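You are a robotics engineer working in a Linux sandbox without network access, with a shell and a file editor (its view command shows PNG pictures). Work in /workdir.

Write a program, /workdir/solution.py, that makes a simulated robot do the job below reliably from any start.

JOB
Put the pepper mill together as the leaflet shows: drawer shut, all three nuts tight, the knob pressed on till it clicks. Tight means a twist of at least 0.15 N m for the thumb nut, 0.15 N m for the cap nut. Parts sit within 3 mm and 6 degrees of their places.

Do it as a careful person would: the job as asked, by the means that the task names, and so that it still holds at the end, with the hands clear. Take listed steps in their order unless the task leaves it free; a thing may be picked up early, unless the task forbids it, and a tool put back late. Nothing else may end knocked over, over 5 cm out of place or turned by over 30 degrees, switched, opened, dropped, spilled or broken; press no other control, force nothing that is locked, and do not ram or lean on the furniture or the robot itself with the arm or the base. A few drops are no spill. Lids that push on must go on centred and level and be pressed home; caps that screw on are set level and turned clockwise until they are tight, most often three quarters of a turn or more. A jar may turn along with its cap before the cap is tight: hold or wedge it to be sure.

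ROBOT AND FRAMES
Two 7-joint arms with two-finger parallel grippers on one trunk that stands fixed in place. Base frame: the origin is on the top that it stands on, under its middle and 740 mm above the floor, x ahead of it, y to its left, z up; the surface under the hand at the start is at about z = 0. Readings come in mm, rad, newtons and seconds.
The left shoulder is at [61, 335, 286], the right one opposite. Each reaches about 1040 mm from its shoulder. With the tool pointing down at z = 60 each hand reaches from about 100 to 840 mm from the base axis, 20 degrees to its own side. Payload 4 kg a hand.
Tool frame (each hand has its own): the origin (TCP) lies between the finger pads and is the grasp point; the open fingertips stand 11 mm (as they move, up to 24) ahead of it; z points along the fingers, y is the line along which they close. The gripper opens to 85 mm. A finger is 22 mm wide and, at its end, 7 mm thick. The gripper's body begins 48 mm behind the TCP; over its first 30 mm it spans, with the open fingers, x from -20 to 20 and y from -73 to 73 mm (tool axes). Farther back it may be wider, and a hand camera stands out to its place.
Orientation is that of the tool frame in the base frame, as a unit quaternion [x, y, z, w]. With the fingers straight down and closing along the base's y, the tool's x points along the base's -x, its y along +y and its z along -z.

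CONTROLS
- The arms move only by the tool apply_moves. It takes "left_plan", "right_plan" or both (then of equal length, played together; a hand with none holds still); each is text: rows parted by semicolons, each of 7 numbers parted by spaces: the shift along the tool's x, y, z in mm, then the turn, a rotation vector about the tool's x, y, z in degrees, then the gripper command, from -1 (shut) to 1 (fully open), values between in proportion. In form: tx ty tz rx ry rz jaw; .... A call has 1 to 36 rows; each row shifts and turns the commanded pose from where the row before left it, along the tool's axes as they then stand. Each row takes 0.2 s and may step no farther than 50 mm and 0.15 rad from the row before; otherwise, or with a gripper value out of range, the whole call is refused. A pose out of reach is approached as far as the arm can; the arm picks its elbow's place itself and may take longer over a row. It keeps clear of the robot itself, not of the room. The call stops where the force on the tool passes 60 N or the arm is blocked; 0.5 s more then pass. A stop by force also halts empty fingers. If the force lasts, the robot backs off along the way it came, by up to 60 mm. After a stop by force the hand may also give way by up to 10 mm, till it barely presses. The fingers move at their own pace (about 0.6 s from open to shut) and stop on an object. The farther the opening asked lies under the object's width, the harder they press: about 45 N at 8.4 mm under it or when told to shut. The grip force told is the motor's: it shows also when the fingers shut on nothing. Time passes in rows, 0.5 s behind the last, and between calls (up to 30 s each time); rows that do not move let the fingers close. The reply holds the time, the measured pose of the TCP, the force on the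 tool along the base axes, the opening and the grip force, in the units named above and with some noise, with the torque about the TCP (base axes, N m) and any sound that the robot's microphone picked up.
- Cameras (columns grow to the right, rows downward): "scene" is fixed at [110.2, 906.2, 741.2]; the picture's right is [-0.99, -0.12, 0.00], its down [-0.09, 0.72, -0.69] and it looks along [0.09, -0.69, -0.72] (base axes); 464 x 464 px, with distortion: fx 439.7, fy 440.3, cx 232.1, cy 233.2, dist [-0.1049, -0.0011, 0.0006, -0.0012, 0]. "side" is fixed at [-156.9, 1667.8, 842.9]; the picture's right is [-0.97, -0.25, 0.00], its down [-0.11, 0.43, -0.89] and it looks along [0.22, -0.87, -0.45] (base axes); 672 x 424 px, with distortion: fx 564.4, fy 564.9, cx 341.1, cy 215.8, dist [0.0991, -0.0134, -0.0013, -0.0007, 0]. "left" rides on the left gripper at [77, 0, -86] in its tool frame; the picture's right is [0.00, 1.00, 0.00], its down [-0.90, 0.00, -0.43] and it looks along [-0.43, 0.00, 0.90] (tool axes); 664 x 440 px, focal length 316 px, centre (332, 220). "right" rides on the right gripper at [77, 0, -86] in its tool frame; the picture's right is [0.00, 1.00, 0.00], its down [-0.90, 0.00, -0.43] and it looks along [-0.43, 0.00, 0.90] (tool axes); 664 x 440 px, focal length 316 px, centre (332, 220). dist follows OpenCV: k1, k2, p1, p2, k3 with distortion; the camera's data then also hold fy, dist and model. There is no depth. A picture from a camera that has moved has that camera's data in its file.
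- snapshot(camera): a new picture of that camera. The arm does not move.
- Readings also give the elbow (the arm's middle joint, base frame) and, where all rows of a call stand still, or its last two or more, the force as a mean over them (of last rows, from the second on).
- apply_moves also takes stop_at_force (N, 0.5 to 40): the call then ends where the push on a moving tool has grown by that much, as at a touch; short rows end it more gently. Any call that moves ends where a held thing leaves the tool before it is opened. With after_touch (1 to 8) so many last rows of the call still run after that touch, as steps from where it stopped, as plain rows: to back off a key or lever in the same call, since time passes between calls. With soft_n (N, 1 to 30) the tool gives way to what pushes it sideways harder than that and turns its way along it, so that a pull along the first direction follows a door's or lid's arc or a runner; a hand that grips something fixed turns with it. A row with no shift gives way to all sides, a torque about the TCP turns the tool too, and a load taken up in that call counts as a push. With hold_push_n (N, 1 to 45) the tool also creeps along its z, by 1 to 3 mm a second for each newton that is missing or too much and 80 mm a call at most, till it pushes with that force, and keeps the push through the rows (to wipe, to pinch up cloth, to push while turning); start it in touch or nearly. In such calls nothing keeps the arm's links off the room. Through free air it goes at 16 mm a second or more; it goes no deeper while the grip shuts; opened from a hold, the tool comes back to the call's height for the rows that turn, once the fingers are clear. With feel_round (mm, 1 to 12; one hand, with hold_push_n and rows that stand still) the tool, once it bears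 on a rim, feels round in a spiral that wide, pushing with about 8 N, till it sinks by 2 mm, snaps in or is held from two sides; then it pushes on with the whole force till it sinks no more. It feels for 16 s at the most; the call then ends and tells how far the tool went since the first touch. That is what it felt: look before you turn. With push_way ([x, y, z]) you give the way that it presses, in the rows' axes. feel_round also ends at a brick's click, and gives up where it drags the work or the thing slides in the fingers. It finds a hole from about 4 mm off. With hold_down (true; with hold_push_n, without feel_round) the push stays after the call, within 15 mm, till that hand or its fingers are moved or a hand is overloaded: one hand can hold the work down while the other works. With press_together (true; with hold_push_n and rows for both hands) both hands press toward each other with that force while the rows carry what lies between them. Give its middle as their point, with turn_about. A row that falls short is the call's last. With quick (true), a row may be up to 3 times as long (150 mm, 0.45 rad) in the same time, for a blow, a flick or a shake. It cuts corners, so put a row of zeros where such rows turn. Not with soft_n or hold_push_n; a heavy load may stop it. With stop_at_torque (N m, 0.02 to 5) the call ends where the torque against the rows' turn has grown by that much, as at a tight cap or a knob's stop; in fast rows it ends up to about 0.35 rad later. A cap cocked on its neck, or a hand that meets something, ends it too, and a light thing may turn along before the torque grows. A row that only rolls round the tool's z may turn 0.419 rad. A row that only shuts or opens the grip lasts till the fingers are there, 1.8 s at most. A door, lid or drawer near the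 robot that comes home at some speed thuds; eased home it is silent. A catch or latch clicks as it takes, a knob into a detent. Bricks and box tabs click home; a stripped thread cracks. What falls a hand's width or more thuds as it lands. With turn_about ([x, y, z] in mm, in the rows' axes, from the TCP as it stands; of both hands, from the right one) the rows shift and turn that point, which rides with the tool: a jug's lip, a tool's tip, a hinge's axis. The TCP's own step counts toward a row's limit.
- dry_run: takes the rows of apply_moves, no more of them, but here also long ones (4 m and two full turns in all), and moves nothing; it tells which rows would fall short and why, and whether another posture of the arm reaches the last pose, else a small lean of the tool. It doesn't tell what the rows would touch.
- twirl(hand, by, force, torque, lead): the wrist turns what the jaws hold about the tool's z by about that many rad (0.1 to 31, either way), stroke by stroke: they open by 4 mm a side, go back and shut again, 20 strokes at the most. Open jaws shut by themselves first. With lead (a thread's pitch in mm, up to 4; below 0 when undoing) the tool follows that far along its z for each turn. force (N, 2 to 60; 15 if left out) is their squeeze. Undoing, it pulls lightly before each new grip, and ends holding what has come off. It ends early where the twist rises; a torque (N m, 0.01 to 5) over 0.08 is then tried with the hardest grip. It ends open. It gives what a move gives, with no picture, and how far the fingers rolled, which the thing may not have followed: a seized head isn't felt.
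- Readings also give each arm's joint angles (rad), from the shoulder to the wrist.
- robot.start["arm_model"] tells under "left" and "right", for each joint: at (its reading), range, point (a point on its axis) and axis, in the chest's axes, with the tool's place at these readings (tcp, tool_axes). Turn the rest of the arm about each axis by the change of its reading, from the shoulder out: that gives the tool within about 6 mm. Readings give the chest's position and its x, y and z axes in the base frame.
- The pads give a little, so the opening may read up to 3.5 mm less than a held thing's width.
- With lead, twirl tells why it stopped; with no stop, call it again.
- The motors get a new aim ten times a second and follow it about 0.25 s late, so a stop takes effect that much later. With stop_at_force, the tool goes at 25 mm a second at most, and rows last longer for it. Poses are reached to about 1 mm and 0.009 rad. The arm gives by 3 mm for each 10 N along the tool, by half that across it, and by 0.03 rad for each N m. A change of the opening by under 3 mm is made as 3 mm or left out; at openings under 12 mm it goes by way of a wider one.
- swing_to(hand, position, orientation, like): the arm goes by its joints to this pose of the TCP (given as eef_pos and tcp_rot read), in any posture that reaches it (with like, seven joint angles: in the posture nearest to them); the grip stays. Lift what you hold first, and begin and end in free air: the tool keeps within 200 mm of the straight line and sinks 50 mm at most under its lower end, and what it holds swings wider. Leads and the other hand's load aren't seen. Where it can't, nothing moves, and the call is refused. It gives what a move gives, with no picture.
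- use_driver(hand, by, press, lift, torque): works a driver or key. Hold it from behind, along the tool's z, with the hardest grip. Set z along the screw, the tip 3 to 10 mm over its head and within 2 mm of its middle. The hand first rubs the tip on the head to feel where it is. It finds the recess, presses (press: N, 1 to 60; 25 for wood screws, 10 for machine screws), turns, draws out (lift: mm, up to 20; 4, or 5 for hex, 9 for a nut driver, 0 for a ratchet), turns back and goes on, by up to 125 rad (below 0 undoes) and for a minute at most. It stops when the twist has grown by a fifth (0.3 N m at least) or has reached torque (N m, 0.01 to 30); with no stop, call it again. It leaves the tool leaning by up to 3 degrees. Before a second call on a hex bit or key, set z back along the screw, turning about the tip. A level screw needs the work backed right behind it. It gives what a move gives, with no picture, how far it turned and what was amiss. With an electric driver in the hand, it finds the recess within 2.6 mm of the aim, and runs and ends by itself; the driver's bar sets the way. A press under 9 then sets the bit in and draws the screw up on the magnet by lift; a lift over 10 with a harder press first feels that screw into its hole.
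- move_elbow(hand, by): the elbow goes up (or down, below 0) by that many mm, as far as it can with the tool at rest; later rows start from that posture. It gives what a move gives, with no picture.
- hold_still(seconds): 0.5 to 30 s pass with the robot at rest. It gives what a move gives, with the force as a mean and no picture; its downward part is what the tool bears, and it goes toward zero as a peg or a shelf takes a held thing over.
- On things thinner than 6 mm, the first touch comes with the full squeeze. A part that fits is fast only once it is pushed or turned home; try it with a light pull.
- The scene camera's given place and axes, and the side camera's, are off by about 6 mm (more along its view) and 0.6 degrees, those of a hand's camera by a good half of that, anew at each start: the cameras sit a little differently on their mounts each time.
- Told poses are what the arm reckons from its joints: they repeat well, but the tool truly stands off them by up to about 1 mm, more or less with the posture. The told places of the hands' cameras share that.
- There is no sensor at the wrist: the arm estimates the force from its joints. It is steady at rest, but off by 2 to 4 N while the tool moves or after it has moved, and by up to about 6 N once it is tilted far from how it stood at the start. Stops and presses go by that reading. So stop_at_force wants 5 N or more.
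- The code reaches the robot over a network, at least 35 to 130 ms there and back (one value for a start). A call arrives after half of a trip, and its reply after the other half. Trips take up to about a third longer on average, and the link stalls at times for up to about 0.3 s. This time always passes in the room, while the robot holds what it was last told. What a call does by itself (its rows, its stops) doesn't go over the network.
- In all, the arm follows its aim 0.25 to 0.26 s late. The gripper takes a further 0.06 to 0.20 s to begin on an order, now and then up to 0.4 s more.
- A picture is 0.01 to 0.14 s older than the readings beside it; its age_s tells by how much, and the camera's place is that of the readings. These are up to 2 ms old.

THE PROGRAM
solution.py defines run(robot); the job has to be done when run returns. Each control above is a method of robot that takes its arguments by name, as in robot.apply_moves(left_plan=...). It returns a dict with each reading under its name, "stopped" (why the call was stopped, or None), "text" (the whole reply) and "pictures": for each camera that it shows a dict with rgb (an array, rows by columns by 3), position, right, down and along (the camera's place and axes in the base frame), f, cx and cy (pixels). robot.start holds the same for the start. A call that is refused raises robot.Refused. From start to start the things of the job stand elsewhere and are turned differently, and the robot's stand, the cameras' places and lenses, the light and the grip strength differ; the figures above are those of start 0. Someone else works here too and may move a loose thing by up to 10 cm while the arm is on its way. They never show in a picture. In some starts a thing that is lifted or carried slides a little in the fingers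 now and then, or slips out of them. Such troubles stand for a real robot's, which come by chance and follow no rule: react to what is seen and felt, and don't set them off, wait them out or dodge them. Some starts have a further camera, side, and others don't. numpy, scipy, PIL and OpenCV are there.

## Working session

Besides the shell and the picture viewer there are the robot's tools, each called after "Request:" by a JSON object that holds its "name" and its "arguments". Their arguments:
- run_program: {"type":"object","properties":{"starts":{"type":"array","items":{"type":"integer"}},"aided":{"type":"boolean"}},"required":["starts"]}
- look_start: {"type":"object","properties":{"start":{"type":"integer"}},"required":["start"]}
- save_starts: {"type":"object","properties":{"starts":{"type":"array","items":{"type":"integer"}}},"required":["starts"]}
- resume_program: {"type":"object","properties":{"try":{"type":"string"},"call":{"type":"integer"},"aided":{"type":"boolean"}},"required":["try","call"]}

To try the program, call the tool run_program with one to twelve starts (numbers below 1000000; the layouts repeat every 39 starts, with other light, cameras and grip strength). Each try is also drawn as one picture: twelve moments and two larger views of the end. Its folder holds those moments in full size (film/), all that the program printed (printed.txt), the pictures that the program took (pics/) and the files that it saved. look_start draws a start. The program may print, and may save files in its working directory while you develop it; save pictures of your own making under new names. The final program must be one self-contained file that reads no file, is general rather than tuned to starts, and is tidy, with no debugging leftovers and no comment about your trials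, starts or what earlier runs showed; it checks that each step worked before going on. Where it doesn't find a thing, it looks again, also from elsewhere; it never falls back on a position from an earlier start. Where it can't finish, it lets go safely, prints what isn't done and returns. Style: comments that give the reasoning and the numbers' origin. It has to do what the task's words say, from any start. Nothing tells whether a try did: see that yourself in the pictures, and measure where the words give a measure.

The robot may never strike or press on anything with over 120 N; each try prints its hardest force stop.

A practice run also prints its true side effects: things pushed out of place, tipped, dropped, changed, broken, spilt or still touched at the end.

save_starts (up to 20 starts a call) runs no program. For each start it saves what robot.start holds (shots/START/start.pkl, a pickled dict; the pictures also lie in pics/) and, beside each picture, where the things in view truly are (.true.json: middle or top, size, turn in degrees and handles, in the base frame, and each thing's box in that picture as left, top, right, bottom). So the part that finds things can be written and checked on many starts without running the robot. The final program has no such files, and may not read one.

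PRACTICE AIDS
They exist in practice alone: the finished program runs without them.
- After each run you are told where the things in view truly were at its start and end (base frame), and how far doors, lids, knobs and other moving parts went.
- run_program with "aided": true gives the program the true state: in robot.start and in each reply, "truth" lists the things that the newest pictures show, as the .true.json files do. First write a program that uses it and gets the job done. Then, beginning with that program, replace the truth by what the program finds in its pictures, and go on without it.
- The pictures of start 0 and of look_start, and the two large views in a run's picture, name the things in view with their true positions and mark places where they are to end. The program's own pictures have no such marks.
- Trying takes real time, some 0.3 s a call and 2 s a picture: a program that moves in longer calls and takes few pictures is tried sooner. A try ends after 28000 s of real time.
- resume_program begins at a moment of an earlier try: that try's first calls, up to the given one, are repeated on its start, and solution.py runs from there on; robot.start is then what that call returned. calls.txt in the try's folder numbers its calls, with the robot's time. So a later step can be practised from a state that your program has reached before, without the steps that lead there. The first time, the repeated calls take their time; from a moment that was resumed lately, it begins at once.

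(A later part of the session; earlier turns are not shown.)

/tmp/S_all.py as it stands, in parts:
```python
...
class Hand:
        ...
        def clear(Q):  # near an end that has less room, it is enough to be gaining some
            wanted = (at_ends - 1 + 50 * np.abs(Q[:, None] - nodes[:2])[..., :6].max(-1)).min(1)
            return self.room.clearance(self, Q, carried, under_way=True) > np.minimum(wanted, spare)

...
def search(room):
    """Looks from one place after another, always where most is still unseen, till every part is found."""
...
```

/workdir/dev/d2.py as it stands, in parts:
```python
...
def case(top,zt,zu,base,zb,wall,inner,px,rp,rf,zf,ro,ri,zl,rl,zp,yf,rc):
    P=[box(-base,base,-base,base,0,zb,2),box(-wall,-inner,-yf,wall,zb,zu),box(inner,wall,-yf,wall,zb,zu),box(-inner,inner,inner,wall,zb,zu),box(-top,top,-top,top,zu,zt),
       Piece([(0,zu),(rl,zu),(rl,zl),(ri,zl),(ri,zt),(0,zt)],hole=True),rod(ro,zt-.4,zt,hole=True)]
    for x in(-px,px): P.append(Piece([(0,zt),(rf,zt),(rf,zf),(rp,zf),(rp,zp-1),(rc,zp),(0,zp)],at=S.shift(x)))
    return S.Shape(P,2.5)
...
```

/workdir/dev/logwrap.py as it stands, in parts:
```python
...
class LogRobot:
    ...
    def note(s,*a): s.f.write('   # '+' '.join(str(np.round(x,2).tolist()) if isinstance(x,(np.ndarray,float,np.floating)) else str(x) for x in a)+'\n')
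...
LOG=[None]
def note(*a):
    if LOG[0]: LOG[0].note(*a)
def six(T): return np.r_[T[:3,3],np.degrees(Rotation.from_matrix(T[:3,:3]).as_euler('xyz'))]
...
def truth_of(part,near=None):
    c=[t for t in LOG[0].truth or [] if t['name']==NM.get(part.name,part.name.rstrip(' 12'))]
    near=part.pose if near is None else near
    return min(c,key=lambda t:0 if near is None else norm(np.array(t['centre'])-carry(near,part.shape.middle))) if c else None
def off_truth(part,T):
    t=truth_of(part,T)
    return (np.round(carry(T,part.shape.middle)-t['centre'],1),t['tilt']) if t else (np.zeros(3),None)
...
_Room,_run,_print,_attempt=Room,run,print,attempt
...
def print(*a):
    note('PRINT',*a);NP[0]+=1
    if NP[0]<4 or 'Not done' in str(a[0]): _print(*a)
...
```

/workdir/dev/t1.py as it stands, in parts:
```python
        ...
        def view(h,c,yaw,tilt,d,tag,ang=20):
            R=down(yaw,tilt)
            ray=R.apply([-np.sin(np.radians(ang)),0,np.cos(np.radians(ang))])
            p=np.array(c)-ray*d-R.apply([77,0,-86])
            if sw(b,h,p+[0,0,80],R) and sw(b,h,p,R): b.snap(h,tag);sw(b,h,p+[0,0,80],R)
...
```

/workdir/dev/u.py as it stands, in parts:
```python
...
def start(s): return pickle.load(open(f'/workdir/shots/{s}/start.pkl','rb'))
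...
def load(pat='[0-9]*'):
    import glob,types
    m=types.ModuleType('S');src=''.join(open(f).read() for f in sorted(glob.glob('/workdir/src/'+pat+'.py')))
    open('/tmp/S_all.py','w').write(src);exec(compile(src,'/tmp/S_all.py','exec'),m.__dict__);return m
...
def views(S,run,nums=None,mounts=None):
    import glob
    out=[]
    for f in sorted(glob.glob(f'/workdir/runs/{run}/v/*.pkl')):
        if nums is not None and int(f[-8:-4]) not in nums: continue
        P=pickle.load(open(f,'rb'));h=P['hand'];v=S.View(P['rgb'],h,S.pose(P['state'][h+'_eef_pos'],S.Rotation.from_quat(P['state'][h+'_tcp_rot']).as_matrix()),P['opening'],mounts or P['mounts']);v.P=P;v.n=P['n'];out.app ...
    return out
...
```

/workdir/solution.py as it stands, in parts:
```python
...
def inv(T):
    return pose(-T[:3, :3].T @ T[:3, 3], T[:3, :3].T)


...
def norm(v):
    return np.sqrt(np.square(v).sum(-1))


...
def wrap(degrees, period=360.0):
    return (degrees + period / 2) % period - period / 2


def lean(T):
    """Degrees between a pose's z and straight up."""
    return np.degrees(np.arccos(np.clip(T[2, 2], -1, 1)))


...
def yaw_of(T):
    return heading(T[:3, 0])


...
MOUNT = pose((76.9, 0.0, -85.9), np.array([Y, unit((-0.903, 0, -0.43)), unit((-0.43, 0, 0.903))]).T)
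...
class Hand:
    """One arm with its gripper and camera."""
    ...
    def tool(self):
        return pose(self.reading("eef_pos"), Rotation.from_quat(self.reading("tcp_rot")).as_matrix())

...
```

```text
4 err 1.2 t1310 snaps 104 cpu 18 wall (31, 121) cranR drawR ringL shafL hoppR bridL15 bridL thumL15 thumL thumR spacR sq cranR cap R15 cap R cranL knobR
5 err 1.3 t1322 snaps 107 cpu 16 wall (15, 164) hoppL drawR drawL ringR shafR hoppL bridL bridL thumL thumR spacR sq cranR cap R cranR cranR knobR30 knobR
6 err 1.3 t1258 snaps 94 cpu 10 wall (28, 225) ringL drawL drawL ringL shafR hoppR bridL thumR thumL spacL sq cranL cap L cranL knobL
7 err 1.3 t1283 snaps 103 cpu 12 wall (56, 302) caseL drawL ringL15 ringL shafR hoppR bridR thumR thumL spacL sq cranR cap R30 cap R cranR cranR knobR
8 err 1.2 t1296 snaps 105 cpu 20 wall (24, 218) ringR drawL ringR shafR hoppR15 hoppR bridL thumL thumL15 thumL spacL sq cranR cap R30 cap R cranR knobL
9 err 1.3 t1248 snaps 100 cpu 12 wall (22, 104) bridL drawL drawL ringR shafR hoppR bridL thumL thumL spacL sq cranL cap R15 cap R knobR
10 err 1.2 t1336 snaps 106 cpu 14 wall (15, 348) caseL drawL drawL ringL30 ringL shafL30 shafL hoppL bridR thumR thumL spacR sq cranL cap R cranL knobL
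11 err 1.3 t1300 snaps 98 cpu 14 wall (31, 292) caseL drawL drawR ringR shafR hoppR15 hoppR bridR thumL thumR spacR sq cranR cap L cranR knobR
12 err 1.3 t1262 snaps 99 cpu 15 wall (12, 306) caseR drawL drawL ringR shafR hoppR bridL thumL thumL spacR sq cranR cap L knobL15 knobL
13 err 1.3 t1256 snaps 97 cpu 14 wall (38, 185) bridR drawL ringL shafR30 shafL hoppL bridR thumL thumL spacR sq cranR cap R cranR knobL
14 err 1.3 t1246 snaps 93 cpu 11 wall (23, 81) knobL cap L drawR ringR shafR hoppL bridL thumR thumL spacL shafL cranL cap L cranL knobL
15 err 1.3 t1346 snaps 111 cpu 16 wall (32, 387) caseL drawL ringL15 ringL shafL hoppL15 hoppL bridL thumL thumR spacR sq cranR cap R30 cap L cranR cranR knobR15 knobR
16 err 1.3 t1281 snaps 105 cpu 16 wall (28, 193) bridR caseR15 drawR ringR shafL hoppR bridR thumR15 thumR thumR15 thumR spacR shafL cranR cap R cranL knobR
17 err 1.3 t1372 snaps 113 cpu 16 wall (45, 341) hoppL drawL15 drawL ringL15 ringL shafL hoppL bridR bridR thumR thumL spacL sq cranL cap R15 cap L cranL cranL knobL15 knobL
18 err 1.2 t1249 snaps 94 cpu 9 wall (18, 225) caseR drawL drawR ringR shafR hoppR bridL thumR thumL spacL sq cranR cap R knobR
19 err 1.3 t1289 snaps 98 cpu 9 wall (37, 378) drawL caseL drawL ringR shafR hoppR bridL thumL thumL spacL sq cranR cap R cranL cranL knobR
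20 err 1.3 t1243 snaps 95 cpu 12 wall (34, 122) cranL drawR ringR shafR hoppR30 hoppR bridR thumR thumL spacL sq cranR cap R cranL knobL
21 err 1.3 t1246 snaps 94 cpu 11 wall (34, 141) drawL ringR shafR hoppL15 hoppL bridL thumR thumR spacL sq cranR cap R knobL15 knobL
22 err 1.3 t1354 snaps 105 cpu 15 wall (24, 193) ringR drawR ringR shafL hoppR30 hoppL bridL thumL thumR spacR sq cranR cranR cap L cranR knobL knobR
23 err 1.3 t1293 snaps 101 cpu 13 wall (17, 315) caseR drawR ringR15 ringR shafR hoppR bridR thumR thumR spacL sq cranR cap R cranL knobL15 knobL
24 err 1.3 t1274 snaps 96 cpu 13 wall (39, 160) hoppR drawL ringL shafL hoppL bridL thumL thumR spacR sq cranL cap L15 cap L cranL cranL knobL
25 err 1.3 t1225 snaps 93 cpu 7 wall (30, 176) caseL drawL drawL ringR shafR hoppR bridR thumR thumL spacL sq cranL cap L knobR
26 err 1.3 t1311 snaps 99 cpu 12 wall (32, 238) cranR caseL drawL drawL ringR shafL hoppR bridL thumL thumR spacR sq cranR cap R cranL knobR
27 err 1.2 t1260 snaps 93 cpu 18 wall (25, 315) bridR drawL ringL shafL hoppR bridR thumR thumL spacR sq cranR cap R cranR knobL
28 err 1.3 t1221 snaps 86 cpu 5 wall (22, 150) drawR ringL shafL hoppL bridL thumL thumR spacL sq cranR cap R cranL knobL
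29 err 1.3 t1253 snaps 98 cpu 10 wall (28, 136) caseL drawL drawL ringL shafL hoppR bridL bridL thumR thumL spacL sq cranL cap L knobL
30 err 1.3 t1276 snaps 100 cpu 14 wall (48, 77) hoppL spacL drawR ringR shafR hoppL bridL thumL thumL30 thumL spacR sq cranR cap R cranL knobL
31 err 1.3 t1452 snaps 119 cpu 18 wall (28, 362) drawR caseL drawR drawL ringR15 ringL shafL hoppL bridL thumL thumL spacR sq cranR30 cranL cap R15 cap L cranL knobR40 knobL
32 err 1.3 t1317 snaps 103 cpu 15 wall (24, 426) hoppL shafR drawL drawR ringL15 ringL shafR hoppL bridL thumL thumR spacR sq cranR cap L cranR knobR
33 err 1.3 t1271 snaps 94 cpu 11 wall (25, 334) bridL spacL drawR ringL shafR hoppL bridL thumL thumL spacL sq cranR cap R cranL knobL
34 err 1.3 t1319 snaps 103 cpu 17 wall (25, 350) bridL caseL drawL ringR30 ringL shafL hoppL bridL thumR thumL spacR sq cranL cap R cranL knobL15 knobL
35 err 1.3 t1289 snaps 99 cpu 15 wall (40, 353) caseL drawL ringL shafL hoppR bridR thumR thumR spacR sq cranR cap R30 cap L cranR cranR knobR
36 err 1.3 t1205 snaps 91 cpu 9 wall (30, 360) caseR drawR ringR shafR hoppL bridL thumL thumL spacL sq cranL cap L cranL knobL
37 err 1.3 t1296 snaps 95 cpu 18 wall (14, 61) hoppL drawR ringR15 ringR shafR hoppL bridL thumR thumL spacR sq cranL cap R cranL cranL knobL
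38 err 1.3 t1221 snaps 91 cpu 9 wall (16, 125) drawL ringL shafR hoppR bridR thumR thumL spacR sq cranL cap R cranL knobL15 knobL
real	5m9.130s
user	8m58.729s
sys	0m24.161s
```

```bash
cd /workdir && cat > dev/t6.py <<'EOF'
# logging only: the truth is written beside what the program saw, and never used
SH=[]
_fit=fit
def fit(*a,**k):
    r=_fit(*a,**k);SH.append(round(r[1],2));return r
_sl,_sc,_sd,_sf,_fm,_sp,_se,_sec=sight_loose,sight_case,sight_load,sight_fitted,fit_mount,spot,settle,settle_case
def tyaw(p):
    t=truth_of(p);return round(wrap(yaw_of(p.pose)-t['yaw'],p.symmetry)) if t and p.symmetry else 0
def spot(room,view):
    was={p:(p.found,p.pose) for p in room.parts.values()};r=_sp(room,view);new=[]
    for p in r:
        if not was[p][0] or norm((was[p][1]-p.pose)[:3,3])>8:
            d,tilt=off_truth(p,p.pose);new.append(p.name+('*' if was[p][0] else ''))
            if norm(d)>20 or tilt is None and LOG[0].truth or abs(tyaw(p))>15 and p.name!='case': note('BAD spot',p.name,d,tilt,tyaw(p))
    if new: note('spot',*new)
    return r
def settle(room,p):
    SH.clear()
    try: _se(room,p)
    finally: note('SETTLE',p.name,max(SH+[0]),'lean',round(lean(p.pose)),*off_truth(p,p.pose))
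def settle_case(room):
    SH.clear()
    try: _sec(room)
    finally: note('front' if abs(tyaw(room.case))<10 else 'BAD front',SH,tyaw(room.case))
def fit_mount(sh,T,views,r):
    T,s=_fm(sh,T,views,r);note('calib',six(inv(MOUNT)@views[0].mounts[views[0].hand]),six(T),np.array(s));return T,s
def sight_loose(room,view,part):
    try: _sl(room,view,part)
    finally: note('loose',part.name,SH[-1:],*off_truth(part,part.pose))
def sight_case(room,view,*a):
    SH.clear();T=room.case.pose
    try: _sc(room,view,*a)
    finally: s=room.parts['shaft'].seat;note('case',SH[:3],'moved',six(inv(T)@room.case.pose)[[0,1,5]],off_truth(room.case,room.case.pose)[0],'' if s is None else s[:2,3])
def sight_load(hand,view):
    SH.clear();H=hand.held;ok=_sd(hand,view);d,tilt=off_truth(hand.load,view.tool@H)
    note('load',hand.load.name,ok,SH[0],max(SH[1:]),six(hand.held)[:3]-six(H)[:3],six(inv(H)@hand.held)[3:],'before',d,tilt,'after',off_truth(hand.load,view.tool@hand.held)[0])
    return ok
def sight_fitted(room,view,part,*a):
    SH.clear();r=_sf(room,view,part,*a);d,tilt=off_truth(part,part.pose)
    note('fitted',part.name,max(SH),None if r is None else six(inv(part.seat)@r),'true off',-d,tilt)
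    return r
class Cap(BaseException): pass
_call=Hand.call
CAP=1900
def call(self,control,**k):
    if self.room.readings['time_s']-self.room.robot.start['time_s']>CAP: raise Cap()
    return _call(self,control,**k)
Hand.call=call
def main(L):
    try: _run(L)
    except Cap: _print('time cap');note('PRINT time cap')
EOF
cat > dev/sum.sh <<'EOF'
#!/bin/bash
# sum.sh run : troubles of each start
for d in /workdir/runs/$(printf %03d $1)_start${2:-*}; do echo "== ${d##*start} $(grep -E '^[0-9]+ [0-9]+s' $d/log.txt | tail -1 | cut -d' ' -f1,2) $(grep ===== $d/log.txt | tail -1 | cut -c12-)"; awk '/^[0-9]/{n=$1} /PRINT|BAD|REFUSED|SETTLE|Error|DROP/{sub(/^ *# (PRINT )?/,""); print "  " n, $0} /heard/&&!/snap/{sub(/.*heard/,"heard"); print "  " n, substr($0,1,14)}' $d/log.txt | cut -c1-${W:-130} | head -${N:-8}; done
EOF
chmod +x dev/sum.sh; cat src/*.py dev/logwrap.py dev/t6.py > solution.py; python -c "import solution"
```

```text
(no output)
```

Request:
{"name": "run_program", "arguments": {"starts": [2,3,5,7,9,10,11,13,15,16], "aided": true}}

```text
start 2: the program ran to its end; ended at 1900 s after 740 calls; force stops 0; side effects: none; picture: runs/010_start2/film.png
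truly, at the start (base frame, mm): mill case middle [235.0, -81.0, 61.0], turned 28.0 degrees; mill drawer middle [174.0, 106.0, 20.0], turned 10.0 degrees; ring burr middle [399.0, -295.0, 11.0], turned 142.0 degrees; burr shaft middle [351.0, -207.0, 46.0], turned 18.0 degrees; hopper middle [86.0, -129.0, 15.0], turned -80.0 degrees; bridge bar middle [391.0, 158.0, 5.0], turned 124.0 degrees; spacer sleeve middle [270.0, 200.0, 9.0], turned -94.0 degrees; crank middle [286.0, -416.0, 12.0], turned 106.0 degrees; thumb nut middle [84.0, 227.0, 7.0], turned -27.0 degrees; thumb nut middle [301.0, 96.0, 7.0], turned 8.0 degrees; cap nut middle [176.0, -447.0, 10.0], turned -153.0 degrees; wooden knob middle [31.0, -229.0, 15.0], turned -82.0 degrees; leaflet middle [566.0, -127.0, 133.0], turned -92.0 degrees
truly, at the end (base frame, mm): mill case middle [317.0, -231.0, 61.0], turned 24.0 degrees; mill drawer middle [325.0, -251.0, 30.0], turned 24.0 degrees; ring burr middle [317.0, -231.0, 69.0], turned 135.0 degrees; burr shaft middle [317.0, -231.0, 102.0], turned -96.0 degrees; hopper middle [316.0, -231.0, 85.0], turned -116.0 degrees; bridge bar middle [317.0, -231.0, 105.0], turned 24.0 degrees; spacer sleeve middle [270.0, 200.0, 9.0], turned -94.0 degrees; crank middle [286.0, -416.0, 12.0], turned 106.0 degrees; thumb nut middle [275.0, -250.0, 117.0], turned 74.0 degrees; thumb nut middle [359.0, -212.0, 117.0], turned 64.0 degrees; cap nut middle [176.0, -447.0, 10.0], turned -153.0 degrees; wooden knob middle [31.0, -229.0, 15.0], turned -82.0 degrees; leaflet middle [566.0, -127.0, 133.0], turned -92.0 degrees
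slide_drawer: the case is not where it was
slide_drawer: the drawer does not shut
slide_drawer: the drawer is not in the case
time cap

start 3: the program ran to its end; ended at 1904 s after 642 calls; force stops 0; side effects: none; picture: runs/010_start3/film.png
truly, at the start (base frame, mm): mill case middle [295.0, -141.0, 61.0], turned 74.0 degrees; mill drawer middle [185.0, 103.0, 20.0], turned -162.0 degrees; ring burr middle [177.0, -99.0, 11.0], turned 25.0 degrees; burr shaft middle [257.0, -289.0, 46.0], turned -1.0 degrees; hopper middle [269.0, -406.0, 15.0], turned 72.0 degrees; bridge bar middle [469.0, 160.0, 5.0], turned -8.0 degrees; spacer sleeve middle [187.0, -158.0, 9.0], turned -35.0 degrees; crank middle [159.0, -483.0, 12.0], turned -43.0 degrees; thumb nut middle [474.0, 81.0, 7.0], turned -144.0 degrees; thumb nut middle [79.0, 101.0, 7.0], turned 110.0 degrees; cap nut middle [131.0, -198.0, 10.0], turned -104.0 degrees; wooden knob middle [280.0, -534.0, 15.0], turned 149.0 degrees; leaflet middle [516.0, -212.0, 133.0], turned -88.0 degrees
truly, at the end (base frame, mm): mill case middle [290.0, -68.0, 61.0], turned 12.0 degrees; mill drawer middle [294.0, -89.0, 30.0], turned 12.0 degrees; ring burr middle [291.0, -68.0, 69.0], turned -8.0 degrees; burr shaft middle [291.0, -68.0, 102.0], turned -34.0 degrees; hopper middle [291.0, -68.0, 85.0], turned 175.0 degrees; bridge bar middle [290.0, -68.0, 105.0], turned 13.0 degrees; spacer sleeve middle [187.0, -158.0, 9.0], turned -35.0 degrees; crank middle [159.0, -483.0, 12.0], turned -43.0 degrees; thumb nut middle [335.0, -58.0, 118.0], turned 82.0 degrees; thumb nut middle [245.0, -78.0, 117.0], turned -86.0 degrees; cap nut middle [131.0, -198.0, 10.0], turned -104.0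 degrees; wooden knob middle [280.0, -534.0, 15.0], turned 149.0 degrees
slide_drawer: the case is not where it was
thumb_nuts: the thumb nut 2 does not get tight
thumb_nuts: the thumb nut 2 does not get tight
time cap

start 5: the program ran to its end; ended at 1904 s after 633 calls; force stops 0; side effects: none; picture: runs/010_start5/film.png
truly, at the start (base frame, mm): mill case middle [373.0, -164.0, 61.0], turned -83.0 degrees; mill drawer middle [218.0, 227.0, 20.0], turned -8.0 degrees; ring burr middle [512.0, -437.0, 11.0], turned -135.0 degrees; burr shaft middle [197.0, -77.0, 46.0], turned -53.0 degrees; hopper middle [202.0, -257.0, 15.0], turned 49.0 degrees; bridge bar middle [480.0, -162.0, 5.0], turned -92.0 degrees; spacer sleeve middle [376.0, -64.0, 9.0], turned 25.0 degrees; crank middle [303.0, -473.0, 12.0], turned 59.0 degrees; thumb nut middle [461.0, 164.0, 7.0], turned -162.0 degrees; thumb nut middle [303.0, 207.0, 7.0], turned 179.0 degrees; cap nut middle [323.0, -270.0, 10.0], turned 138.0 degrees; wooden knob middle [146.0, -455.0, 15.0], turned -124.0 degrees; leaflet middle [621.0, -78.0, 133.0], turned -93.0 degrees
truly, at the end (base frame, mm): mill case middle [370.0, -162.0, 61.0], turned -87.0 degrees; mill drawer middle [348.0, -163.0, 30.0], turned -87.0 degrees; ring burr middle [370.0, -162.0, 69.0], turned -27.0 degrees; burr shaft middle [370.0, -163.0, 102.0], turned -50.0 degrees; hopper middle [370.0, -163.0, 85.0], turned 22.0 degrees; bridge bar middle [370.0, -162.0, 105.0], turned -87.0 degrees; spacer sleeve middle [376.0, -64.0, 9.0], turned 25.0 degrees; crank middle [303.0, -473.0, 12.0], turned 59.0 degrees; thumb nut middle [373.0, -208.0, 117.0], turned -59.0 degrees; thumb nut middle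 [368.0, -116.0, 117.0], turned 52.0 degrees; cap nut middle [323.0, -270.0, 10.0], turned 138.0 degrees; wooden knob middle [146.0, -455.0, 15.0], turned -124.0 degrees; leaflet middle [621.0, -78.0, 133.0], turned -93.0 degrees
stack: the fingers met something on their way to the bridge
thumb_nuts: the thumb nut 2 does not get tight
thumb_nuts: the thumb nut 2 does not get tight
time cap

start 7: the program ran to its end; ended at 1902 s after 654 calls; force stops 0; side effects: none; picture: runs/010_start7/film.png
truly, at the start (base frame, mm): mill case middle [287.0, -242.0, 61.0], turned 139.0 degrees; mill drawer middle [304.0, -58.0, 20.0], turned -86.0 degrees; ring burr middle [227.0, -391.0, 11.0], turned -105.0 degrees; burr shaft middle [188.0, -554.0, 46.0], turned -32.0 degrees; hopper middle [347.0, -418.0, 15.0], turned 158.0 degrees; bridge bar middle [142.0, 136.0, 5.0], turned 71.0 degrees; spacer sleeve middle [143.0, 44.0, 9.0], turned -101.0 degrees; crank middle [460.0, -524.0, 12.0], turned 4.0 degrees; thumb nut middle [348.0, 40.0, 7.0], turned 125.0 degrees; thumb nut middle [190.0, -128.0, 7.0], turned 92.0 degrees; cap nut middle [102.0, -452.0, 10.0], turned 105.0 degrees; wooden knob middle [367.0, -534.0, 15.0], turned 76.0 degrees; leaflet middle [563.0, -197.0, 133.0], turned -91.0 degrees
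truly, at the end (base frame, mm): mill case middle [363.0, -237.0, 61.0], turned -95.0 degrees; mill drawer middle [341.0, -236.0, 30.0], turned -95.0 degrees; ring burr middle [363.0, -238.0, 69.0], turned -97.0 degrees; burr shaft middle [363.0, -238.0, 102.0], turned 114.0 degrees; hopper middle [363.0, -237.0, 85.0], turned -132.0 degrees; bridge bar middle [362.0, -237.0, 105.0], turned 85.0 degrees; spacer sleeve middle [143.0, 44.0, 9.0], turned -101.0 degrees; crank middle [460.0, -524.0, 12.0], turned 4.0 degrees; thumb nut middle [367.0, -192.0, 117.0], turned 5.0 degrees; thumb nut middle [359.0, -283.0, 118.0], turned -20.0 degrees; cap nut middle [102.0, -452.0, 10.0], turned 105.0 degrees; wooden knob middle [367.0, -534.0, 15.0], turned 76.0 degrees; leaflet middle [563.0, -197.0, 133.0], turned -91.0 degrees
make_room: the case has slipped out of the left hand
stack: the ring burr has slipped out of the left hand
thumb_nuts: the thumb nut 2 does not get tight
time cap

start 9: the program ran to its end; ended at 1901 s after 565 calls; force stops 0; side effects: none; picture: runs/010_start9/film.png
truly, at the start (base frame, mm): mill case middle [394.0, -150.0, 61.0], turned -179.0 degrees; mill drawer middle [289.0, 255.0, 20.0], turned -12.0 degrees; ring burr middle [447.0, -407.0, 11.0], turned 69.0 degrees; burr shaft middle [247.0, -73.0, 46.0], turned 64.0 degrees; hopper middle [378.0, -292.0, 15.0], turned -45.0 degrees; bridge bar middle [301.0, -9.0, 5.0], turned 2.0 degrees; spacer sleeve middle [258.0, 43.0, 9.0], turned -96.0 degrees; crank middle [199.0, -251.0, 12.0], turned -12.0 degrees; thumb nut middle [405.0, 117.0, 7.0], turned -24.0 degrees; thumb nut middle [435.0, 204.0, 7.0], turned -2.0 degrees; cap nut middle [206.0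, -492.0, 10.0], turned 159.0 degrees; wooden knob middle [348.0, -398.0, 15.0], turned 8.0 degrees; leaflet middle [601.0, -236.0, 133.0], turned -93.0 degrees
truly, at the end (base frame, mm): mill case middle [388.0, -152.0, 61.0], turned 176.0 degrees; mill drawer middle [390.0, -131.0, 30.0], turned 176.0 degrees; ring burr middle [388.0, -153.0, 69.0], turned 35.0 degrees; burr shaft middle [387.0, -153.0, 102.0], turned 15.0 degrees; hopper middle [388.0, -153.0, 85.0], turned -4.0 degrees; bridge bar middle [387.0, -153.0, 105.0], turned -4.0 degrees; spacer sleeve middle [258.0, 43.0, 9.0], turned -96.0 degrees; crank middle [199.0, -251.0, 12.0], turned -12.0 degrees; thumb nut middle [342.0, -149.0, 117.0], turned -87.0 degrees; thumb nut middle [433.0, -156.0, 117.0], turned -80.0 degrees; cap nut middle [206.0, -492.0, 10.0], turned 159.0 degrees; wooden knob middle [348.0, -398.0, 15.0], turned 8.0 degrees; leaflet middle [601.0, -236.0, 133.0], turned -93.0 degrees
thumb_nuts: the thumb nut 1 does not get tight
thumb_nuts: the thumb nut 1 does not get tight
thumb_nuts: the thumb nut 1 does not get tight
time cap

start 10: the program ran to its end; ended at 1911 s after 697 calls; force stops 0; side effects: mill crank is still touched; picture: runs/010_start10/film.png
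truly, at the start (base frame, mm): mill case middle [302.0, -60.0, 61.0], turned 72.0 degrees; mill drawer middle [235.0, 128.0, 20.0], turned 160.0 degrees; ring burr middle [103.0, -51.0, 11.0], turned -4.0 degrees; burr shaft middle [51.0, -223.0, 46.0], turned -164.0 degrees; hopper middle [195.0, -304.0, 15.0], turned -1.0 degrees; bridge bar middle [170.0, 283.0, 5.0], turned 98.0 degrees; spacer sleeve middle [103.0, 196.0, 9.0], turned 178.0 degrees; crank middle [332.0, -210.0, 12.0], turned 167.0 degrees; thumb nut middle [354.0, 117.0, 7.0], turned 122.0 degrees; thumb nut middle [351.0, 259.0, 7.0], turned 76.0 degrees; cap nut middle [161.0, -25.0, 10.0], turned -96.0 degrees; wooden knob middle [333.0, -318.0, 15.0], turned 180.0 degrees; leaflet middle [525.0, -31.0, 133.0], turned -91.0 degrees
truly, at the end (base frame, mm): mill case middle [273.0, -60.0, 61.0], turned -20.0 degrees; mill drawer middle [266.0, -80.0, 30.0], turned -20.0 degrees; ring burr middle [273.0, -60.0, 69.0], turned 50.0 degrees; burr shaft middle [273.0, -60.0, 102.0], turned 136.0 degrees; hopper middle [273.0, -61.0, 85.0], turned 21.0 degrees; bridge bar middle [273.0, -60.0, 105.0], turned 159.0 degrees; spacer sleeve middle [273.0, -59.0, 119.0], turned 116.0 degrees; crank middle [299.0, -83.0, 137.0], turned -42.0 degrees; thumb nut middle [229.0, -44.0, 117.0], turned -5.0 degrees; thumb nut middle [316.0, -75.0, 117.0], turned 20.0 degrees; cap nut middle [274.0, -60.0, 151.0], turned 22.0 degrees; wooden knob middle [333.0, -318.0, 15.0], turned 180.0 degrees; leaflet middle [525.0, -31.0, 133.0], turned -91.0 degrees
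slide_drawer: the drawer is not where it was
thumb_nuts: the thumb nut 2 has slid in the fingers
thumb_nuts: the thumb nut 1 does not get tight
time cap

start 11: the program ran to its end; ended at 1478 s after 606 calls; force stops 0; side effects: none; picture: runs/010_start11/film.png
truly, at the start (base frame, mm): mill case middle [371.0, -197.0, 61.0], turned 76.0 degrees; mill drawer middle [220.0, 71.0, 20.0], turned -15.0 degrees; ring burr middle [239.0, -142.0, 11.0], turned -120.0 degrees; burr shaft middle [217.0, -547.0, 46.0], turned -161.0 degrees; hopper middle [237.0, -419.0, 15.0], turned -64.0 degrees; bridge bar middle [215.0, 247.0, 5.0], turned 4.0 degrees; spacer sleeve middle [477.0, 22.0, 9.0], turned -7.0 degrees; crank middle [469.0, -522.0, 12.0], turned -152.0 degrees; thumb nut middle [554.0, 212.0, 7.0], turned 73.0 degrees; thumb nut middle [462.0, 101.0, 7.0], turned -20.0 degrees; cap nut middle [281.0, -318.0, 10.0], turned 150.0 degrees; wooden knob middle [312.0, -85.0, 15.0], turned 39.0 degrees; leaflet middle [631.0, -77.0, 133.0], turned -90.0 degrees
truly, at the end (base frame, mm): mill case middle [373.0, -196.0, 61.0], turned 8.0 degrees; mill drawer middle [376.0, -218.0, 30.0], turned 8.0 degrees; ring burr middle [372.0, -196.0, 69.0], turned -109.0 degrees; burr shaft middle [373.0, -197.0, 102.0], turned -91.0 degrees; hopper middle [373.0, -196.0, 85.0], turned -41.0 degrees; bridge bar middle [372.0, -196.0, 105.0], turned 8.0 degrees; spacer sleeve middle [374.0, -196.0, 119.0], turned -83.0 degrees; crank middle [407.0, -191.0, 139.0], turned 9.0 degrees; thumb nut middle [418.0, -189.0, 117.0], turned 39.0 degrees; thumb nut middle [327.0, -203.0, 117.0], turned 165.0 degrees; cap nut middle [374.0, -197.0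, 148.0], turned 98.0 degrees; wooden knob middle [442.0, -186.0, 151.0], turned -12.0 degrees
stack: the fingers met something on their way to the hopper
stack: the fingers met something on their way to the hopper
fit_knob: the knob has slid in the fingers

start 13: the program ran to its end; ended at 1358 s after 546 calls; force stops 0; side effects: none; picture: runs/010_start13/film.png
truly, at the start (base frame, mm): mill case middle [339.0, 87.0, 61.0], turned 137.0 degrees; mill drawer middle [461.0, 272.0, 20.0], turned 134.0 degrees; ring burr middle [262.0, -38.0, 11.0], turned -161.0 degrees; burr shaft middle [115.0, -248.0, 46.0], turned 42.0 degrees; hopper middle [150.0, -121.0, 15.0], turned 39.0 degrees; bridge bar middle [509.0, 161.0, 5.0], turned -145.0 degrees; spacer sleeve middle [238.0, 191.0, 9.0], turned -109.0 degrees; crank middle [184.0, 123.0, 12.0], turned 155.0 degrees; thumb nut middle [699.0, 222.0, 7.0], turned 152.0 degrees; thumb nut middle [586.0, 289.0, 7.0], turned 97.0 degrees; cap nut middle [321.0, 331.0, 10.0], turned 101.0 degrees; wooden knob middle [168.0, -227.0, 15.0], turned -160.0 degrees; leaflet middle [530.0, -48.0, 133.0], turned -135.0 degrees
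truly, at the end (base frame, mm): mill case middle [338.0, 88.0, 61.0], turned 136.0 degrees; mill drawer middle [353.0, 103.0, 30.0], turned 136.0 degrees; ring burr middle [338.0, 87.0, 69.0], turned 172.0 degrees; burr shaft middle [338.0, 88.0, 102.0], turned 37.0 degrees; hopper middle [339.0, 87.0, 85.0], turned 69.0 degrees; bridge bar middle [338.0, 88.0, 105.0], turned 136.0 degrees; spacer sleeve middle [338.0, 88.0, 119.0], turned -110.0 degrees; crank middle [313.0, 112.0, 139.0], turned 136.0 degrees; thumb nut middle [371.0, 56.0, 117.0], turned 41.0 degrees; thumb nut middle [305.0, 120.0, 117.0], turned 54.0 degrees; cap nut middle [337.0, 89.0, 148.0], turned 91.0 degrees; wooden knob middle [287.0, 136.0, 151.0], turned -127.0 degrees

start 15: the program ran to its end; ended at 1566 s after 619 calls; force stops 0; side effects: none; picture: runs/010_start15/film.png
truly, at the start (base frame, mm): mill case middle [302.0, -210.0, 61.0], turned -28.0 degrees; mill drawer middle [221.0, -27.0, 20.0], turned 6.0 degrees; ring burr middle [191.0, -431.0, 11.0], turned 51.0 degrees; burr shaft middle [106.0, -206.0, 46.0], turned -144.0 degrees; hopper middle [289.0, -393.0, 15.0], turned -96.0 degrees; bridge bar middle [436.0, 196.0, 5.0], turned -127.0 degrees; spacer sleeve middle [305.0, 63.0, 9.0], turned -131.0 degrees; crank middle [321.0, -517.0, 12.0], turned 110.0 degrees; thumb nut middle [125.0, -103.0, 7.0], turned 45.0 degrees; thumb nut middle [467.0, -5.0, 7.0], turned 10.0 degrees; cap nut middle [74.0, -448.0, 10.0], turned -6.0 degrees; wooden knob middle [172.0, -506.0, 15.0], turned 108.0 degrees; leaflet middle [577.0, -282.0, 133.0], turned -88.0 degrees
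truly, at the end (base frame, mm): mill case middle [364.0, -142.0, 61.0], turned -27.0 degrees; mill drawer middle [353.0, -161.0, 30.0], turned -27.0 degrees; ring burr middle [363.0, -142.0, 69.0], turned 110.0 degrees; burr shaft middle [363.0, -142.0, 102.0], turned 146.0 degrees; hopper middle [364.0, -143.0, 85.0], turned -63.0 degrees; bridge bar middle [363.0, -142.0, 105.0], turned 153.0 degrees; spacer sleeve middle [364.0, -142.0, 119.0], turned -84.0 degrees; crank middle [395.0, -157.0, 139.0], turned -25.0 degrees; thumb nut middle [323.0, -121.0, 117.0], turned -6.0 degrees; thumb nut middle [404.0, -163.0, 117.0], turned 83.0 degrees; cap nut middle [365.0, -143.0, 148.0], turned -20.0 degrees; wooden knob middle [426.0, -172.0, 152.0], turned 155.0 degrees

start 16: the program ran to its end; ended at 1369 s after 569 calls; force stops 0; side effects: none; picture: runs/010_start16/film.png
truly, at the start (base frame, mm): mill case middle [247.0, -279.0, 61.0], turned -148.0 degrees; mill drawer middle [215.0, -8.0, 20.0], turned 167.0 degrees; ring burr middle [654.0, -239.0, 11.0], turned 4.0 degrees; burr shaft middle [179.0, -192.0, 46.0], turned -78.0 degrees; hopper middle [572.0, -470.0, 15.0], turned 151.0 degrees; bridge bar middle [411.0, -138.0, 5.0], turned -58.0 degrees; spacer sleeve middle [101.0, 103.0, 9.0], turned 76.0 degrees; crank middle [343.0, -423.0, 12.0], turned 103.0 degrees; thumb nut middle [120.0, 62.0, 7.0], turned 170.0 degrees; thumb nut middle [51.0, 80.0, 7.0], turned -59.0 degrees; cap nut middle [502.0, -359.0, 10.0], turned -12.0 degrees; wooden knob middle [535.0, -261.0, 15.0], turned -8.0 degrees; leaflet middle [445.0, 82.0, 133.0], turned -44.0 degrees
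truly, at the end (base frame, mm): mill case middle [358.0, -181.0, 61.0], turned -151.0 degrees; mill drawer middle [348.0, -162.0, 30.0], turned -151.0 degrees; ring burr middle [359.0, -181.0, 69.0], turned 5.0 degrees; burr shaft middle [358.0, -181.0, 102.0], turned -70.0 degrees; hopper middle [359.0, -181.0, 85.0], turned -165.0 degrees; bridge bar middle [359.0, -181.0, 105.0], turned -151.0 degrees; spacer sleeve middle [358.0, -181.0, 119.0], turned -3.0 degrees; crank middle [328.0, -198.0, 139.0], turned -150.0 degrees; thumb nut middle [398.0, -158.0, 117.0], turned 53.0 degrees; thumb nut middle [318.0, -203.0, 117.0], turned -110.0 degrees; cap nut middle [357.0, -182.0, 148.0], turned -151.0 degrees; wooden knob middle [298.0, -216.0, 151.0], turned -24.0 degrees; leaflet middle [445.0, 82.0, 133.0], turned -44.0 degrees
```

```bash
cd /workdir; dev/sum.sh 10 | grep -v "does not get tight"; cat > dev/nut.py <<'EOF'
import pickle,glob,numpy as np,re,sys
for run in sys.argv[1:]:
    r,s=run.split('/');d=f'/workdir/runs/{int(r):03d}_start{s}'
    L={int(l.split()[0]):(l.split()[3],float(re.search(r'rolled: ([-0-9.]+)',l)[1]),re.search(r'strokes: (\d+)',l)[1],re.sub(r'.*(about|torque asked|shut on)','',l.strip())[:5]*('stopped' in l)) for l in open(d+'/log.txt') if ' twirl ' in l}
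    last={};out=[];tg=None
    for f in sorted(glob.glob(d+'/v/*.pkl')):
        P=pickle.load(open(f,'rb'))
        if P['stack'][-1]!='screw_down': continue
        tw=[L.pop(k) for k in list(L) if k<P['n']];n=P['target'];g=P['parts'][n][0][:3,3]
        t=min((t for t in P['truth'] if t['name']==n.rstrip(' 12')),key=lambda t:np.linalg.norm(g-t['centre']));c=[t for t in P['truth'] if t['name']==('crank' if n[0]=='c' else 'mill case')][0]
        if n!=tg: out.append('\n   '+n[0]+n[-1]+':');tg=n
        if tw and n in last: out.append('%s%.1f/%s>%d%s%s'%(tw[-1][0],tw[-1][1],tw[-1][2],(last[n][0]-(t['yaw']-c['yaw'])+5)%360-5,'(c%d)'%((last[n][1]-c['yaw']+180)%360-180)*(abs(last[n][1]-c['yaw'])>1),tw[-1][3] and '!'+tw[-1][3].strip()))
        last[n]=(t['yaw']-c['yaw'],c['yaw'])
    print(s,*out)
EOF
python dev/nut.py 10/{2,3,5,7,9,10,11,13,15,16}
```

```text
== 10 697 1911s fit_cap
  74 slide_drawer: the drawer is not where it was
  138 SETTLE ring burr 0.83 lean 0 [-0.2, -0.6, -0.2] 0
  320 thumb_nuts: the thumb nut 2 has slid in the fingers
  611 fit_crank: the crank has slid in the fingers
  697 time cap
== 11 606 1478s shut_drawer
  184 stack: the fingers met something on their way to the hopper
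  193 stack: the fingers met something on their way to the hopper
  541 fit_knob: the knob has slid in the fingers
== 13 546 1358s shut_drawer
  170 SETTLE shaft 0.84 lean 0 [-0.9, 0.7, -0.5] 0
== 15 619 1566s shut_drawer
  473 SETTLE cap nut 0.83 lean 0 [0.3, -0.0, -0.7] 0
== 16 569 1369s shut_drawer
== 2 740 1900s thumb_nuts
  28 BAD front [0.47, 0.79, 0.09] -179
  83 slide_drawer: the case is not where it was
  116 slide_drawer: the drawer does not shut
  131 slide_drawer: the drawer is not in the case
  138 BAD front [0.81, 0.95, 0.09] -180
  145 SETTLE drawer 0.54 lean 0 [-1.0, 0.6, -4.1] 6
  160 slide_drawer: the drawer has slid in the fingers
  178 SETTLE drawer 0.84 lean 0 [-0.1, 0.2, 0.1] 0
== 3 642 1904s thumb_nuts
  95 slide_drawer: the case is not where it was
  642 time cap
== 5 633 1904s thumb_nuts
  214 stack: the fingers met something on their way to the bridge
  633 time cap
== 7 654 1902s thumb_nuts
  19 BAD front [0.86, 0.95, 0.11] -180
  58 make_room: the case has slipped out of the left hand
  137 stack: the ring burr has slipped out of the left hand
  149 SETTLE ring burr 0.85 lean 0 [-0.7, 0.7, 0.1] 0
  654 time cap
== 9 565 1901s thumb_nuts
  565 time cap
2 
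   t1: r18.0/6>307 r15.2/6>153 
   t2: l17.1/6>263 l17.1/6>261 l9.5/6>280 l5.0/3>3 l5.0/3>2 l5.0/3>2 l5.0/3>3 l5.0/3>3 
   t1: l5.0/3>0 
   t2: l5.0/3>1 l5.0/3>2 l5.0/3>1 l4.5/4>1!0.26 
   t1: r10.5/4>165 r5.0/2>4 r5.0/2>3 r5.0/2>3 r5.0/2>3 r5.0/2>3
3 
   t1: l17.5/6>279 l15.7/6>183 
   t2: l17.6/6>288 l17.6/6>287 l8.4/4>231 l5.0/2>4 l5.0/2>2 l5.0/2>2 l5.0/2>2 l5.0/2>2 
   t1: l5.0/2>-1 
   t2: l5.0/2>2 l5.0/2>1 l5.0/2>1 l5.0/2>2 l5.0/2>0 l5.0/2>1 l5.0/2>1 l5.0/2>1 
   t1: l5.0/2>0 
   t2: l5.0/2>0 l5.0/2>1 l5.0/2>1 l5.0/2>1 l5.0/2>0 l5.0/2>1 l5.0/2>0 l5.0/2>1 
   t1: l5.0/2>0 
   t2: l5.0/2>0 l5.0/2>1 l5.0/2>0 l5.0/2>0 l5.0/2>0 l5.0/2>1 l5.0/2>0
5 
   t1: r18.0/6>310 r15.2/6>154 
   t2: r17.8/6>299 r17.8/6>299 r8.1/3>209 r5.0/2>2 r5.0/2>2 r5.0/2>2 r5.0/2>2 r5.0/2>2 
   t1: r5.0/2>0 
   t2: r5.0/2>2 r5.0/2>1 r5.0/2>2 r5.0/2>2 r5.0/2>2 r5.0/2>1 r5.0/2>2 r5.0/2>2 
   t1: r5.0/2>351 
   t2: r5.0/2>2 r5.0/2>1 r5.0/2>1 r5.0/2>1 r5.0/2>2 r5.0/2>1 r5.0/2>1 r5.0/2>1 
   t1: r5.0/2>-5 
   t2: r5.0/2>2 r5.0/2>2 r3.4/3>1!0.25 
   t1: r10.5/4>92
7 
   t1: r18.0/6>311 r15.2/6>154 
   t2: r18.0/6>311 r18.0/6>308 r7.7/4>185 r5.0/2>3 r5.0/2>2 r5.0/2>2 r5.0/2>2 r5.0/2>2 
   t1: r5.0/2>1 
   t2: r5.0/2>1 r5.0/2>2 r5.0/2>1 r5.0/2>1 r5.0/2>2 r5.0/2>1 r5.0/2>1 r5.0/2>1 
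   t1: r5.0/2>-2 
   t2: r5.0/2>1 r5.0/2>0 r5.0/2>1 r5.0/2>1 r5.0/2>0 r5.0/2>1 r5.0/2>0 r5.0/2>1 
   t1: r5.0/2>353 
   t2: r5.0/2>1 r5.0/2>0 r5.0/2>1 r5.0/2>0
9 
   t1: r18.0/6>312 r15.2/6>152 
   t2: r17.6/6>289 r17.6/6>289 r7.8/6>232!0.28 
   t1: r10.5/4>228(c1) r5.0/2>3 r5.0/3>5 r5.0/2>3 r5.0/2>3 r5.0/2>5 r5.0/2>4 r5.0/2>4 r5.0/2>2 l5.0/3>0 l5.0/3>0 l5.0/3>0 l5.0/3>0 l5.0/3>1 l5.0/3>0 l5.0/3>0 l5.0/3>0 l5.0/3>0 l5.0/3>-1 l5.0/3>1 l5.0/3>0 l5.0/3>-1 l5.0/3>0 l5.0/3>0 l5.0/3>0 l5.0/3>0
10 
   t1: l17.5/6>279 l15.7/6>182 
   t2: l17.6/6>290 l17.6/6>290 l8.2/7>231!0.25 
   t1: l10.5/4>194 l5.0/3>3 l5.0/3>3 l5.0/3>2 l5.0/3>4 l5.0/3>3 l5.0/3>2 l5.0/3>3 l5.0/3>2 l5.0/3>3 l5.0/4>2 l5.0/3>2 l5.0/3>2 l5.0/3>2 l5.0/3>1 l5.0/3>1 l5.0/3>3 l5.0/4>1 l4.9/4>2!0.24 
   ct:
11 
   t1: r17.8/6>301 r15.4/6>161 
   t2: l17.1/6>257 l17.1/6>260 l5.2/5>295!for 
   t1: r8.5/7>242!for 
   ct: r18.0/6>298(c2) r18.0/6>304 r3.3/3>223(c-2)!0.31
13 
   t1: r17.5/6>276 r15.7/6>182 
   t2: l17.6/6>291 l17.6/6>289 l3.8/3>223!0.32 
   t1: r8.4/6>261!for 
   ct: r17.5/6>268(c4) r17.5/6>275 r4.2/3>266!0.29
15 
   t1: r17.8/6>300 r15.4/6>161 
   t2: l17.3/6>270 l17.3/6>270 l9.1/4>270 l5.0/3>3 l5.0/3>4 l4.7/4>3!0.28 
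   t1: r5.8/4>174!0.26 
   ct: r18.0/6>301(c4) r18.0/6>300 r3.3/3>213!0.24
16 
   t1: r18.0/6>307 r15.2/6>152 
   t2: r17.8/6>302 r17.8/6>296 r3.3/4>209!for 
   t1: r4.2/3>252!0.31 
   ct: l17.1/6>253(c5) l17.1/6>257 l5.5/4>287!for
```

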